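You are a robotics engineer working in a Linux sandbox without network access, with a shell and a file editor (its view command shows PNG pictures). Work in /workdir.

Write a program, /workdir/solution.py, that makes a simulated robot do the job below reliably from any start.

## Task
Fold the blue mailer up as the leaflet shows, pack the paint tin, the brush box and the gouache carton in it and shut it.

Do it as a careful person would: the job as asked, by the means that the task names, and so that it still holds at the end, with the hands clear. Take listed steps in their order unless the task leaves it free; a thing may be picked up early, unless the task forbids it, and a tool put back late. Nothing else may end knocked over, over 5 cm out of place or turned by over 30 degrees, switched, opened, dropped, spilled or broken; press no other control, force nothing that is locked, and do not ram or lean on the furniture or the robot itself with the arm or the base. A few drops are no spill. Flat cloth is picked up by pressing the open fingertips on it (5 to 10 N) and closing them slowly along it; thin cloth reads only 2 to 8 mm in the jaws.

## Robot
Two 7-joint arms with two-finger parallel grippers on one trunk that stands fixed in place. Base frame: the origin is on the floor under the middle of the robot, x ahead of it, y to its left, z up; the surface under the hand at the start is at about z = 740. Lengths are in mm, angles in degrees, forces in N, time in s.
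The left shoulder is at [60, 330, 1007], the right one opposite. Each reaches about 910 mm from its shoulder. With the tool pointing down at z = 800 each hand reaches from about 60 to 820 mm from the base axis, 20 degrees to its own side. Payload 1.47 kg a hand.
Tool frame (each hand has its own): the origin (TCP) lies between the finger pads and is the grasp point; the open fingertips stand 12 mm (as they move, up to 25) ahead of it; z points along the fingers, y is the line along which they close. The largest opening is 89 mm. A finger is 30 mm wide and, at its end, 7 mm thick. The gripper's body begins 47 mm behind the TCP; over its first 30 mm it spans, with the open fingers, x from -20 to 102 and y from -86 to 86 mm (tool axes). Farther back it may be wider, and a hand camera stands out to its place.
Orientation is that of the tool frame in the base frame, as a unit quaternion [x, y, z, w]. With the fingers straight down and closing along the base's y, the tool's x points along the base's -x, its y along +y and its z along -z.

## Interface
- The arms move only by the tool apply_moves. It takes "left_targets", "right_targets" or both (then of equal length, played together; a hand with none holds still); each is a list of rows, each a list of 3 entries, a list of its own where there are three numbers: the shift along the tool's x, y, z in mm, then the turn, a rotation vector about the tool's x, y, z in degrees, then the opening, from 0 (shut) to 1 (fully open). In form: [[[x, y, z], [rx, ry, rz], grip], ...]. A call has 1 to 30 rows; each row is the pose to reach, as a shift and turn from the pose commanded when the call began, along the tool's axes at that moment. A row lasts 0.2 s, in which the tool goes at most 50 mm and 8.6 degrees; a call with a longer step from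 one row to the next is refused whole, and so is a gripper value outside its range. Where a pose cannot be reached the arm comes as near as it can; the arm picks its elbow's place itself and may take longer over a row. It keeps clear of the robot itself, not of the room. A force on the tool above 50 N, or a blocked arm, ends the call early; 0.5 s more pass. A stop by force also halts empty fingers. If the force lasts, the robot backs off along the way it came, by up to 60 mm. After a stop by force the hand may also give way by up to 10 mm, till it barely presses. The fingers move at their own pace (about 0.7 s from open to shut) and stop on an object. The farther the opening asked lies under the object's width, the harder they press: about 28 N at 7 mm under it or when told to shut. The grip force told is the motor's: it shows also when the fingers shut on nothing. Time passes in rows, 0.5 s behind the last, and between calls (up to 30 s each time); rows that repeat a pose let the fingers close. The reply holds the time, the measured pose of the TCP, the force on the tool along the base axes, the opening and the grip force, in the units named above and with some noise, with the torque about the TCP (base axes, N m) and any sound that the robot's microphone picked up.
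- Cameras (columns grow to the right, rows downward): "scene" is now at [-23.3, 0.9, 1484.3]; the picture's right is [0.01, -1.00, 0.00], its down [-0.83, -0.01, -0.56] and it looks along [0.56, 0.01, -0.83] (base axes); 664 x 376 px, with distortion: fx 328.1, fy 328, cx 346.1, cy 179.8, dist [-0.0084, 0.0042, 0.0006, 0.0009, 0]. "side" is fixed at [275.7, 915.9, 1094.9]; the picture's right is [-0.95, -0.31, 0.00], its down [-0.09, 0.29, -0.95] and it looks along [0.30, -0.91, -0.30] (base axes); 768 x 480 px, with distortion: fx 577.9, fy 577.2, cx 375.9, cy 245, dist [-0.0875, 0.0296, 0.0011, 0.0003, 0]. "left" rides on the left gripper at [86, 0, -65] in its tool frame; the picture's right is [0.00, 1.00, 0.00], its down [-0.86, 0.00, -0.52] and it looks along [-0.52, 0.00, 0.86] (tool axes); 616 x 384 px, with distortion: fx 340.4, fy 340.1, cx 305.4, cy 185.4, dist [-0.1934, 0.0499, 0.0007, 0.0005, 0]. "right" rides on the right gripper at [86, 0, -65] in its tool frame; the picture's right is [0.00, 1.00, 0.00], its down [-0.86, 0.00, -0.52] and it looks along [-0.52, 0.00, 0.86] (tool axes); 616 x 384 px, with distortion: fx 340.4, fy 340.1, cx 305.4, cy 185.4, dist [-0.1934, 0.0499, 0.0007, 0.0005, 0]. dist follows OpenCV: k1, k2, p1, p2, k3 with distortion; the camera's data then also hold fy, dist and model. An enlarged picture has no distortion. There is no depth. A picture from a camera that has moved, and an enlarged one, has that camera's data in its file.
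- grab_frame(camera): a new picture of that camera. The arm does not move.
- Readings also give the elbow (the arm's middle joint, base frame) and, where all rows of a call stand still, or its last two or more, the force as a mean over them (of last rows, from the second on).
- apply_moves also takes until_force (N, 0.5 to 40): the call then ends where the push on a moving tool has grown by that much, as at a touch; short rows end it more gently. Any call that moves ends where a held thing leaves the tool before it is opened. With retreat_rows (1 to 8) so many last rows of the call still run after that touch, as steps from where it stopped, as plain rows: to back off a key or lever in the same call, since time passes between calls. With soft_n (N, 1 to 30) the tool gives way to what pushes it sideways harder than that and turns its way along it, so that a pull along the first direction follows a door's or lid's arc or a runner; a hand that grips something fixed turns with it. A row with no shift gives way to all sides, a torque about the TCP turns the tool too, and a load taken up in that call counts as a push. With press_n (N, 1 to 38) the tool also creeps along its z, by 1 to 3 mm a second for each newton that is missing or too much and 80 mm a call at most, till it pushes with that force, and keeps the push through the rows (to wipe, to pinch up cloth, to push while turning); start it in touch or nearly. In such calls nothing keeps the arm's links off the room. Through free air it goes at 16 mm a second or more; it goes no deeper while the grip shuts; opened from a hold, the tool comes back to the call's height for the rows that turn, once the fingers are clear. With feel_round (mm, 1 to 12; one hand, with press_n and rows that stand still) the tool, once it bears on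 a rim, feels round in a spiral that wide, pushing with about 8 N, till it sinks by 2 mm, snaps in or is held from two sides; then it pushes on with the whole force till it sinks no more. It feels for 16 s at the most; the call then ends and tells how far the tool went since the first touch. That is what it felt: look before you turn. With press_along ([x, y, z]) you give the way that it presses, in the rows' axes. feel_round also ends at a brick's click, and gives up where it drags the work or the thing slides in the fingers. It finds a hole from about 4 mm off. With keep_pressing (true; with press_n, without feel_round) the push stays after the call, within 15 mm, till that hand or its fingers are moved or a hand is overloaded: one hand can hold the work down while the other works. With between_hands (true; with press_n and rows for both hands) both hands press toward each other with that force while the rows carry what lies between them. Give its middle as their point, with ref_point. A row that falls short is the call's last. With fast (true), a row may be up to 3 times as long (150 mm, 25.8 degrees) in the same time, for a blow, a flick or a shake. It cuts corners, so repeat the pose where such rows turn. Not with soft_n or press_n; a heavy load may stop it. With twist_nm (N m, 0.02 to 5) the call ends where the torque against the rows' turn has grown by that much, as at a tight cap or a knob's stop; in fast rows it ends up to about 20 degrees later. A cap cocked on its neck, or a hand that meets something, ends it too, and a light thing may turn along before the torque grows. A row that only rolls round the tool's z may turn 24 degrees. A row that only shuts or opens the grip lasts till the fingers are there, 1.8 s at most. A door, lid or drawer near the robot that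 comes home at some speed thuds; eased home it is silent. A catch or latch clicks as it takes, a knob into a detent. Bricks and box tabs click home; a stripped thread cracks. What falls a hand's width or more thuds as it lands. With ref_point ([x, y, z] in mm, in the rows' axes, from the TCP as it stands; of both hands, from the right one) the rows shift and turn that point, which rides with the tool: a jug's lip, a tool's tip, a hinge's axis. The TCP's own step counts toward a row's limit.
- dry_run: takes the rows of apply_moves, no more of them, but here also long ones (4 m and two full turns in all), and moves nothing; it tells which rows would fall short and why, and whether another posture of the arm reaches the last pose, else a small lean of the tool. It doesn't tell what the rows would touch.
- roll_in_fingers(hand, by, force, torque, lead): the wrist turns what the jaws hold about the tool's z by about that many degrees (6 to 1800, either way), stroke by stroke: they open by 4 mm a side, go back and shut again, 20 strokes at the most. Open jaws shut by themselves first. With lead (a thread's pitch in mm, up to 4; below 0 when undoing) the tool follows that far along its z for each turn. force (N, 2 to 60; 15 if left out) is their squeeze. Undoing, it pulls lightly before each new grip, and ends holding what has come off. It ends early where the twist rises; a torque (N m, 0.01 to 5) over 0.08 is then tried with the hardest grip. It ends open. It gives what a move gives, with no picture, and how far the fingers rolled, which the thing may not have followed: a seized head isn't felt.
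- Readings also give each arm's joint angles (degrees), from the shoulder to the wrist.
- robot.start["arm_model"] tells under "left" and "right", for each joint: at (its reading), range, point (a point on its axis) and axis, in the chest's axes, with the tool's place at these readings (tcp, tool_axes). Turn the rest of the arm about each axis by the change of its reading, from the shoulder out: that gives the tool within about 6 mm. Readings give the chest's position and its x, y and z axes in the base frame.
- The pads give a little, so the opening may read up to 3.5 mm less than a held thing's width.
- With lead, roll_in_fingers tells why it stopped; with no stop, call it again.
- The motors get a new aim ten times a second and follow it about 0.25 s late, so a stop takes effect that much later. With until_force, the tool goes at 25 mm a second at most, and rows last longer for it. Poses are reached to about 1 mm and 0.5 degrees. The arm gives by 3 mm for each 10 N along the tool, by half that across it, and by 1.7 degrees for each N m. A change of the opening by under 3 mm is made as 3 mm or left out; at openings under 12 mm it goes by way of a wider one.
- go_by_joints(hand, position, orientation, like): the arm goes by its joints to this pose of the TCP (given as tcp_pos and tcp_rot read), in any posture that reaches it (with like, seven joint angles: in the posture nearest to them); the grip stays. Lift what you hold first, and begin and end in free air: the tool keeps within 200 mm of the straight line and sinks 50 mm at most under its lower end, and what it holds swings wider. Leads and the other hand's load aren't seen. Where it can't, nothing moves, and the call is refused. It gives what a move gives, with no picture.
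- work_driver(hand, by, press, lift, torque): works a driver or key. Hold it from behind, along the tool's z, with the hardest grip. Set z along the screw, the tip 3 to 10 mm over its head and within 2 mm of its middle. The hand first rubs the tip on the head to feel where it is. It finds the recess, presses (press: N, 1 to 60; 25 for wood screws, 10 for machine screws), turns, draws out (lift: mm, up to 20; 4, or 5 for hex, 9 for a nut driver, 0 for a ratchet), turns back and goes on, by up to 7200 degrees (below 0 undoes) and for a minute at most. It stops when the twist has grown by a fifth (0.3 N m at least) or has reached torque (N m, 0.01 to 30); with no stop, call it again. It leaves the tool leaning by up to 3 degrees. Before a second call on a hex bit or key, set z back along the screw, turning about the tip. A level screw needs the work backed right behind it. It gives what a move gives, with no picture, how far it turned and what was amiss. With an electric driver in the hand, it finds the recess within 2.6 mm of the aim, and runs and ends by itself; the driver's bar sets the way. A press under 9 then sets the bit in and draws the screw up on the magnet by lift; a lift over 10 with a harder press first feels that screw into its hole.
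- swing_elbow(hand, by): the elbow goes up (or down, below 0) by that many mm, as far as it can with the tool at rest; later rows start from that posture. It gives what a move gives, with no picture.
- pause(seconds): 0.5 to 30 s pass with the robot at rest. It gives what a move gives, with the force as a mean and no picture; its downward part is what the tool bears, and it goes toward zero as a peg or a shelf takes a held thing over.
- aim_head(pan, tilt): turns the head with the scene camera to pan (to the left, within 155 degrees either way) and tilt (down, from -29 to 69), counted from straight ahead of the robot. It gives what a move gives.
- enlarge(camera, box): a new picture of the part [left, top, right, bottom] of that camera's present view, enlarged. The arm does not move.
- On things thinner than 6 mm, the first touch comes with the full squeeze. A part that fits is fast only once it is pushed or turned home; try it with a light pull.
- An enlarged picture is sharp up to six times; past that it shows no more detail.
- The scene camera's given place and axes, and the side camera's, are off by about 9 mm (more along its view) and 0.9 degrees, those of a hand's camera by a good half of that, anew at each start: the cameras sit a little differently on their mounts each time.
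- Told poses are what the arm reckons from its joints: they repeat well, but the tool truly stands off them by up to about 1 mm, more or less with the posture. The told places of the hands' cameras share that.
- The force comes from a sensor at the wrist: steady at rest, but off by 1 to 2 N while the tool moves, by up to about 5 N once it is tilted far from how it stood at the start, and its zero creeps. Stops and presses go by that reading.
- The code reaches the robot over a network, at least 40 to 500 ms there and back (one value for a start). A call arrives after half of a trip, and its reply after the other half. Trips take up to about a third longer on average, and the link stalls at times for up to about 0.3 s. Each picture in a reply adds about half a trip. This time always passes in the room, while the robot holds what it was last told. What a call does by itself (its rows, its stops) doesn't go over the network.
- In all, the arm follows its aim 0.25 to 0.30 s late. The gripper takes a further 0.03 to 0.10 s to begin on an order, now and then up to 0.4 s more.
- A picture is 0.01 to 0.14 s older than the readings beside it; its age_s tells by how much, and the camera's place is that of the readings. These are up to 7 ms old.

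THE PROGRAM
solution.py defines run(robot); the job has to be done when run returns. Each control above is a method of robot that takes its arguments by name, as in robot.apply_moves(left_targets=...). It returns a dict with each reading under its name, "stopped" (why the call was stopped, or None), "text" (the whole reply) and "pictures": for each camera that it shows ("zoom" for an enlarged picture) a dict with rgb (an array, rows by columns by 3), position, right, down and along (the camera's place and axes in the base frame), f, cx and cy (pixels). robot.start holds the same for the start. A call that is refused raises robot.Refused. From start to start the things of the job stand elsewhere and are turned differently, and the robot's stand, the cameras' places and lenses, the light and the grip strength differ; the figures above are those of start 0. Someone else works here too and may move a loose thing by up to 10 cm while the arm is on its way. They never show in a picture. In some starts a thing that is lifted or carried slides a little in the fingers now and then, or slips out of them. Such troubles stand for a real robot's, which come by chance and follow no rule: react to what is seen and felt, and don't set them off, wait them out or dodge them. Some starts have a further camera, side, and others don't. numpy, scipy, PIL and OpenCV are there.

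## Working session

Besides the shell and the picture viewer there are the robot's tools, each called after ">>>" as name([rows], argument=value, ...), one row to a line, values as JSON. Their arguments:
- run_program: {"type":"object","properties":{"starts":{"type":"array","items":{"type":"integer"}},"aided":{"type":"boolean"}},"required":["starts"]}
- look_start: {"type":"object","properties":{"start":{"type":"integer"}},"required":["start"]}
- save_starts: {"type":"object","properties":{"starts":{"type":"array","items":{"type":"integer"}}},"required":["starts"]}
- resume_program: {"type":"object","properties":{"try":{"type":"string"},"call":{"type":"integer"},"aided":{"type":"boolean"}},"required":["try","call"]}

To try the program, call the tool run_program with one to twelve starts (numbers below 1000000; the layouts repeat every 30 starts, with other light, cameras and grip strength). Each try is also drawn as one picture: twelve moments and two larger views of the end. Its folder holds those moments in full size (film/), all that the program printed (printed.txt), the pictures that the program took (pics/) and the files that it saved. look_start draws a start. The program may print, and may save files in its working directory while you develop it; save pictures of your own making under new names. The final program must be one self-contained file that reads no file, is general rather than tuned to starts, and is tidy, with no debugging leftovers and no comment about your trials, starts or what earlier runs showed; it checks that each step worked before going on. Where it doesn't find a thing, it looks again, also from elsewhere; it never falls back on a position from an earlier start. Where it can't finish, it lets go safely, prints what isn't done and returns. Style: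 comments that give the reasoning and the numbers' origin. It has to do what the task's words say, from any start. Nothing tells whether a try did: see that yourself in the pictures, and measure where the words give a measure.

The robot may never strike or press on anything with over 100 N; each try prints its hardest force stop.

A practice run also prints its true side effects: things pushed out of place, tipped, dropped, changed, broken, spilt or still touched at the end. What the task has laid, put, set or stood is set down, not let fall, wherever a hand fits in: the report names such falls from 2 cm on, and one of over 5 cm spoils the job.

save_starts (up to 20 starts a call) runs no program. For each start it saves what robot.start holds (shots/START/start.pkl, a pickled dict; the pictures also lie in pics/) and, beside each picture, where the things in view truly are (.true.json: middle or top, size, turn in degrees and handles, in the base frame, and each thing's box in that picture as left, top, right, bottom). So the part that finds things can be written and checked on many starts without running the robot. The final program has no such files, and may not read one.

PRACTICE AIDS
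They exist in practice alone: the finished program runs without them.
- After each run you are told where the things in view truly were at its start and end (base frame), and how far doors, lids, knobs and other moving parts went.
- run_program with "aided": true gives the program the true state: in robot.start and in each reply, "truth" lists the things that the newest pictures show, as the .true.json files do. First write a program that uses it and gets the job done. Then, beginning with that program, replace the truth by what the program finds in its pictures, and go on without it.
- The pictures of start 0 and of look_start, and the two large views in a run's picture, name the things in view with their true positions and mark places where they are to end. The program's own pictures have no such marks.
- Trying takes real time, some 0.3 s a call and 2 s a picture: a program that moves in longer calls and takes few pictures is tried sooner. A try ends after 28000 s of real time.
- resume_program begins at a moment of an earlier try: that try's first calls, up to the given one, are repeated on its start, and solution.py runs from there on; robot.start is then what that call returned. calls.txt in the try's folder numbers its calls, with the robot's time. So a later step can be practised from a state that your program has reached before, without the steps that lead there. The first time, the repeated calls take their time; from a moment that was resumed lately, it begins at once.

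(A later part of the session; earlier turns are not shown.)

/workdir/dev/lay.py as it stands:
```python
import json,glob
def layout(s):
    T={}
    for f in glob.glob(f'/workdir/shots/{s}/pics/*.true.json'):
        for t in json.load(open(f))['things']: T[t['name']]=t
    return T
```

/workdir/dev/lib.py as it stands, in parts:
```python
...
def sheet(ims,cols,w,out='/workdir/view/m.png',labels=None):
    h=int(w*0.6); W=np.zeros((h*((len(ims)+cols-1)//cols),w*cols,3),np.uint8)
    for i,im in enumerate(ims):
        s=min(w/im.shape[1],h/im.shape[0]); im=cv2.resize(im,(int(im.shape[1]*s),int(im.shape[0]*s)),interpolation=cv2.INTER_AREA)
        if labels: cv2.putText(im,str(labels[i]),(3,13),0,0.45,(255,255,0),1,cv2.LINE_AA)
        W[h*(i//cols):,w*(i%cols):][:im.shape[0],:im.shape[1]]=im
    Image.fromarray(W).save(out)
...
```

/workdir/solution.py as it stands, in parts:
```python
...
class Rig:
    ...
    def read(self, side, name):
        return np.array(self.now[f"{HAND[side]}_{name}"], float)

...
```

```bash
cd /workdir; export OMP_NUM_THREADS=1; md5sum solution.py dev/pure_1955.py; grep -n -i -E "open\(|pickle|truth|debug|hook" solution.py; python3 - <<'P'
exec(open('dev/lib.py').read())
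ims=[];L=[]
def add(p,l): ims.append(np.array(Image.open(p).convert('RGB'))); L.append(l)
for f in sorted(glob.glob('runs/115_start*')): add(sorted(glob.glob(f+'/pics/*_zoom.png'))[-1],f[-3:])
for s in (171,196):
    for f in sorted(glob.glob(f'runs/115_start{s}/pics/*_right.png'))[-6:-4]: add(f,f'{s} {f[-13:]}')
for f in sorted(glob.glob('runs/115_start172/pics/*_zoom.png'))[6:14]: add(f,f'172 {f[-12:]}')
sheet(ims,4,380,labels=L)
P
```

```text
83c5e94c3113db3a6c4de3bb8964fbcb  solution.py
83c5e94c3113db3a6c4de3bb8964fbcb  dev/pure_1955.py
```

View /workdir/view/m.png

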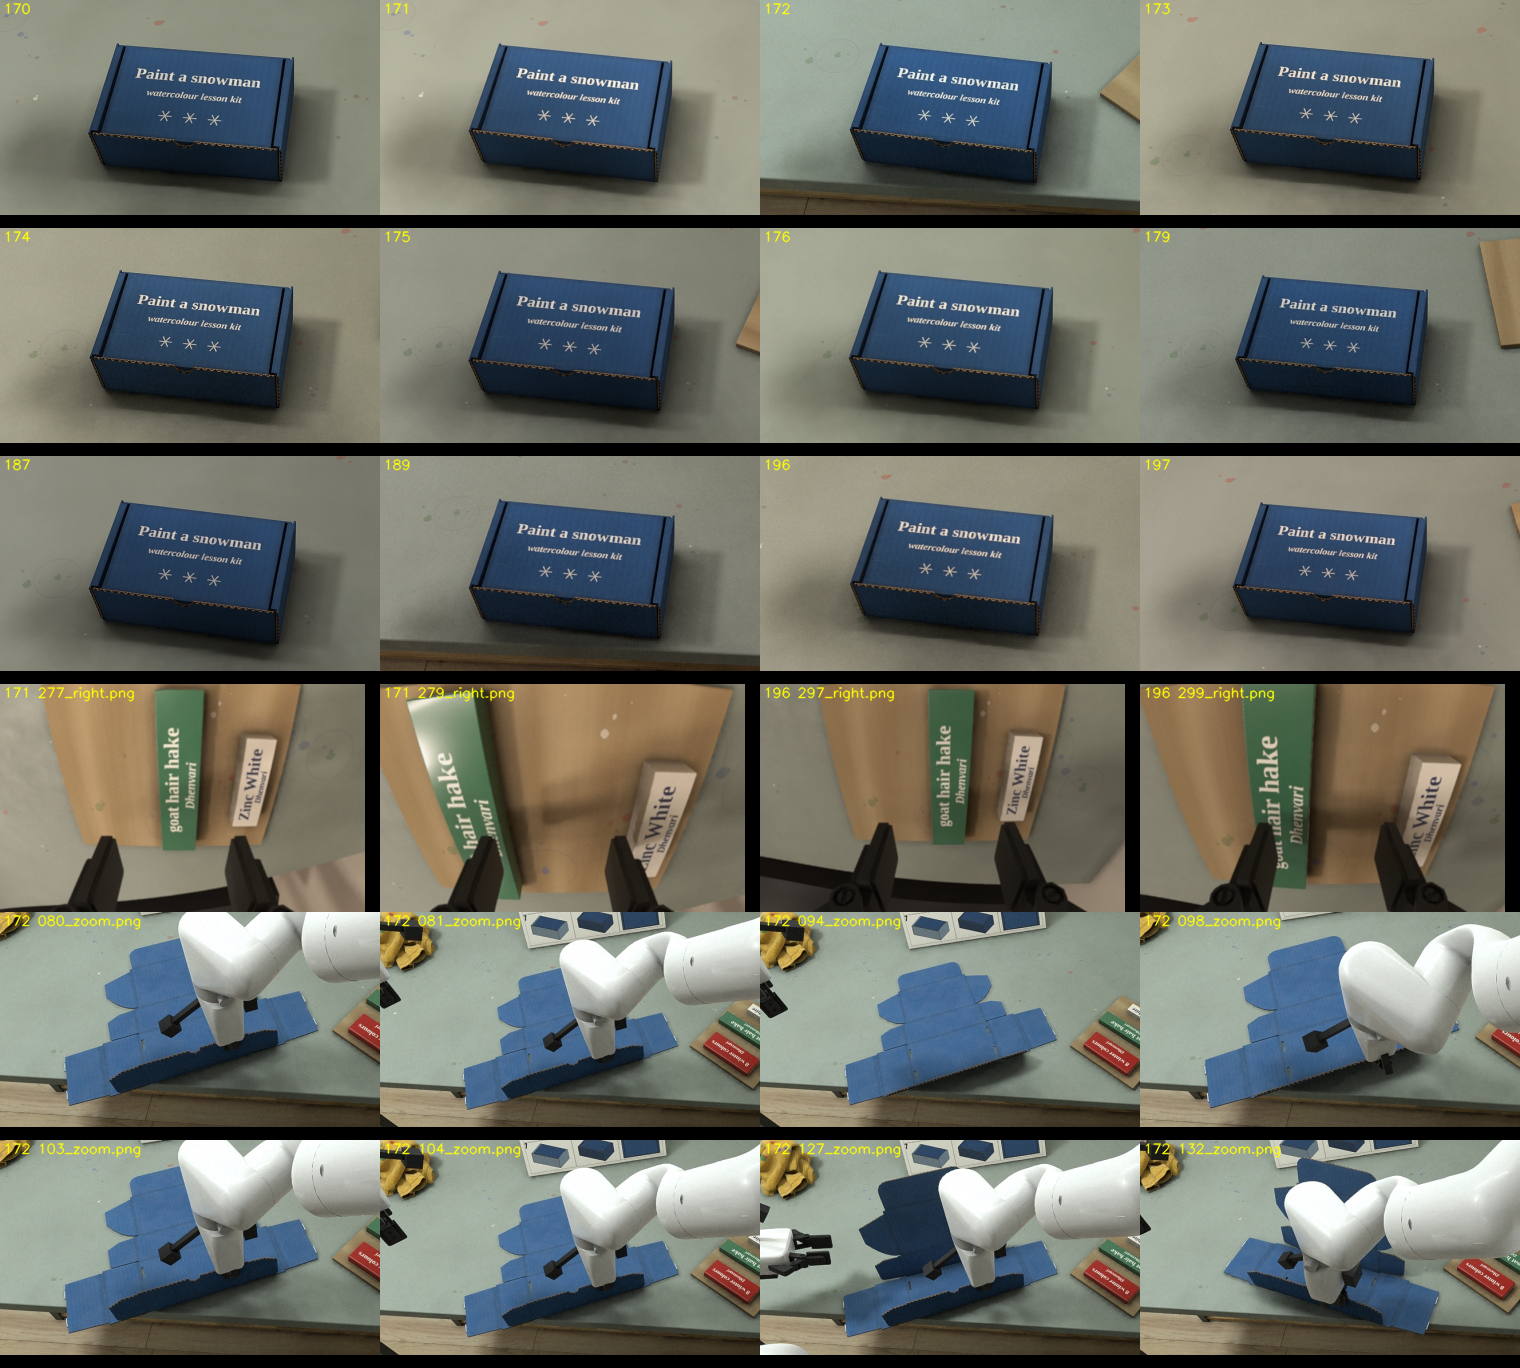

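```bash
cd /workdir && md5sum solution.py dev/pure_1955.py && python3 -m py_compile solution.py && echo compiled && wc -l solution.py && grep -nE "open\(|pickle|imread|imwrite|np\.load|np\.save|truth|\.json" solution.py | head
```

```text
83c5e94c3113db3a6c4de3bb8964fbcb  solution.py
83c5e94c3113db3a6c4de3bb8964fbcb  dev/pure_1955.py
compiled
2269 solution.py
```

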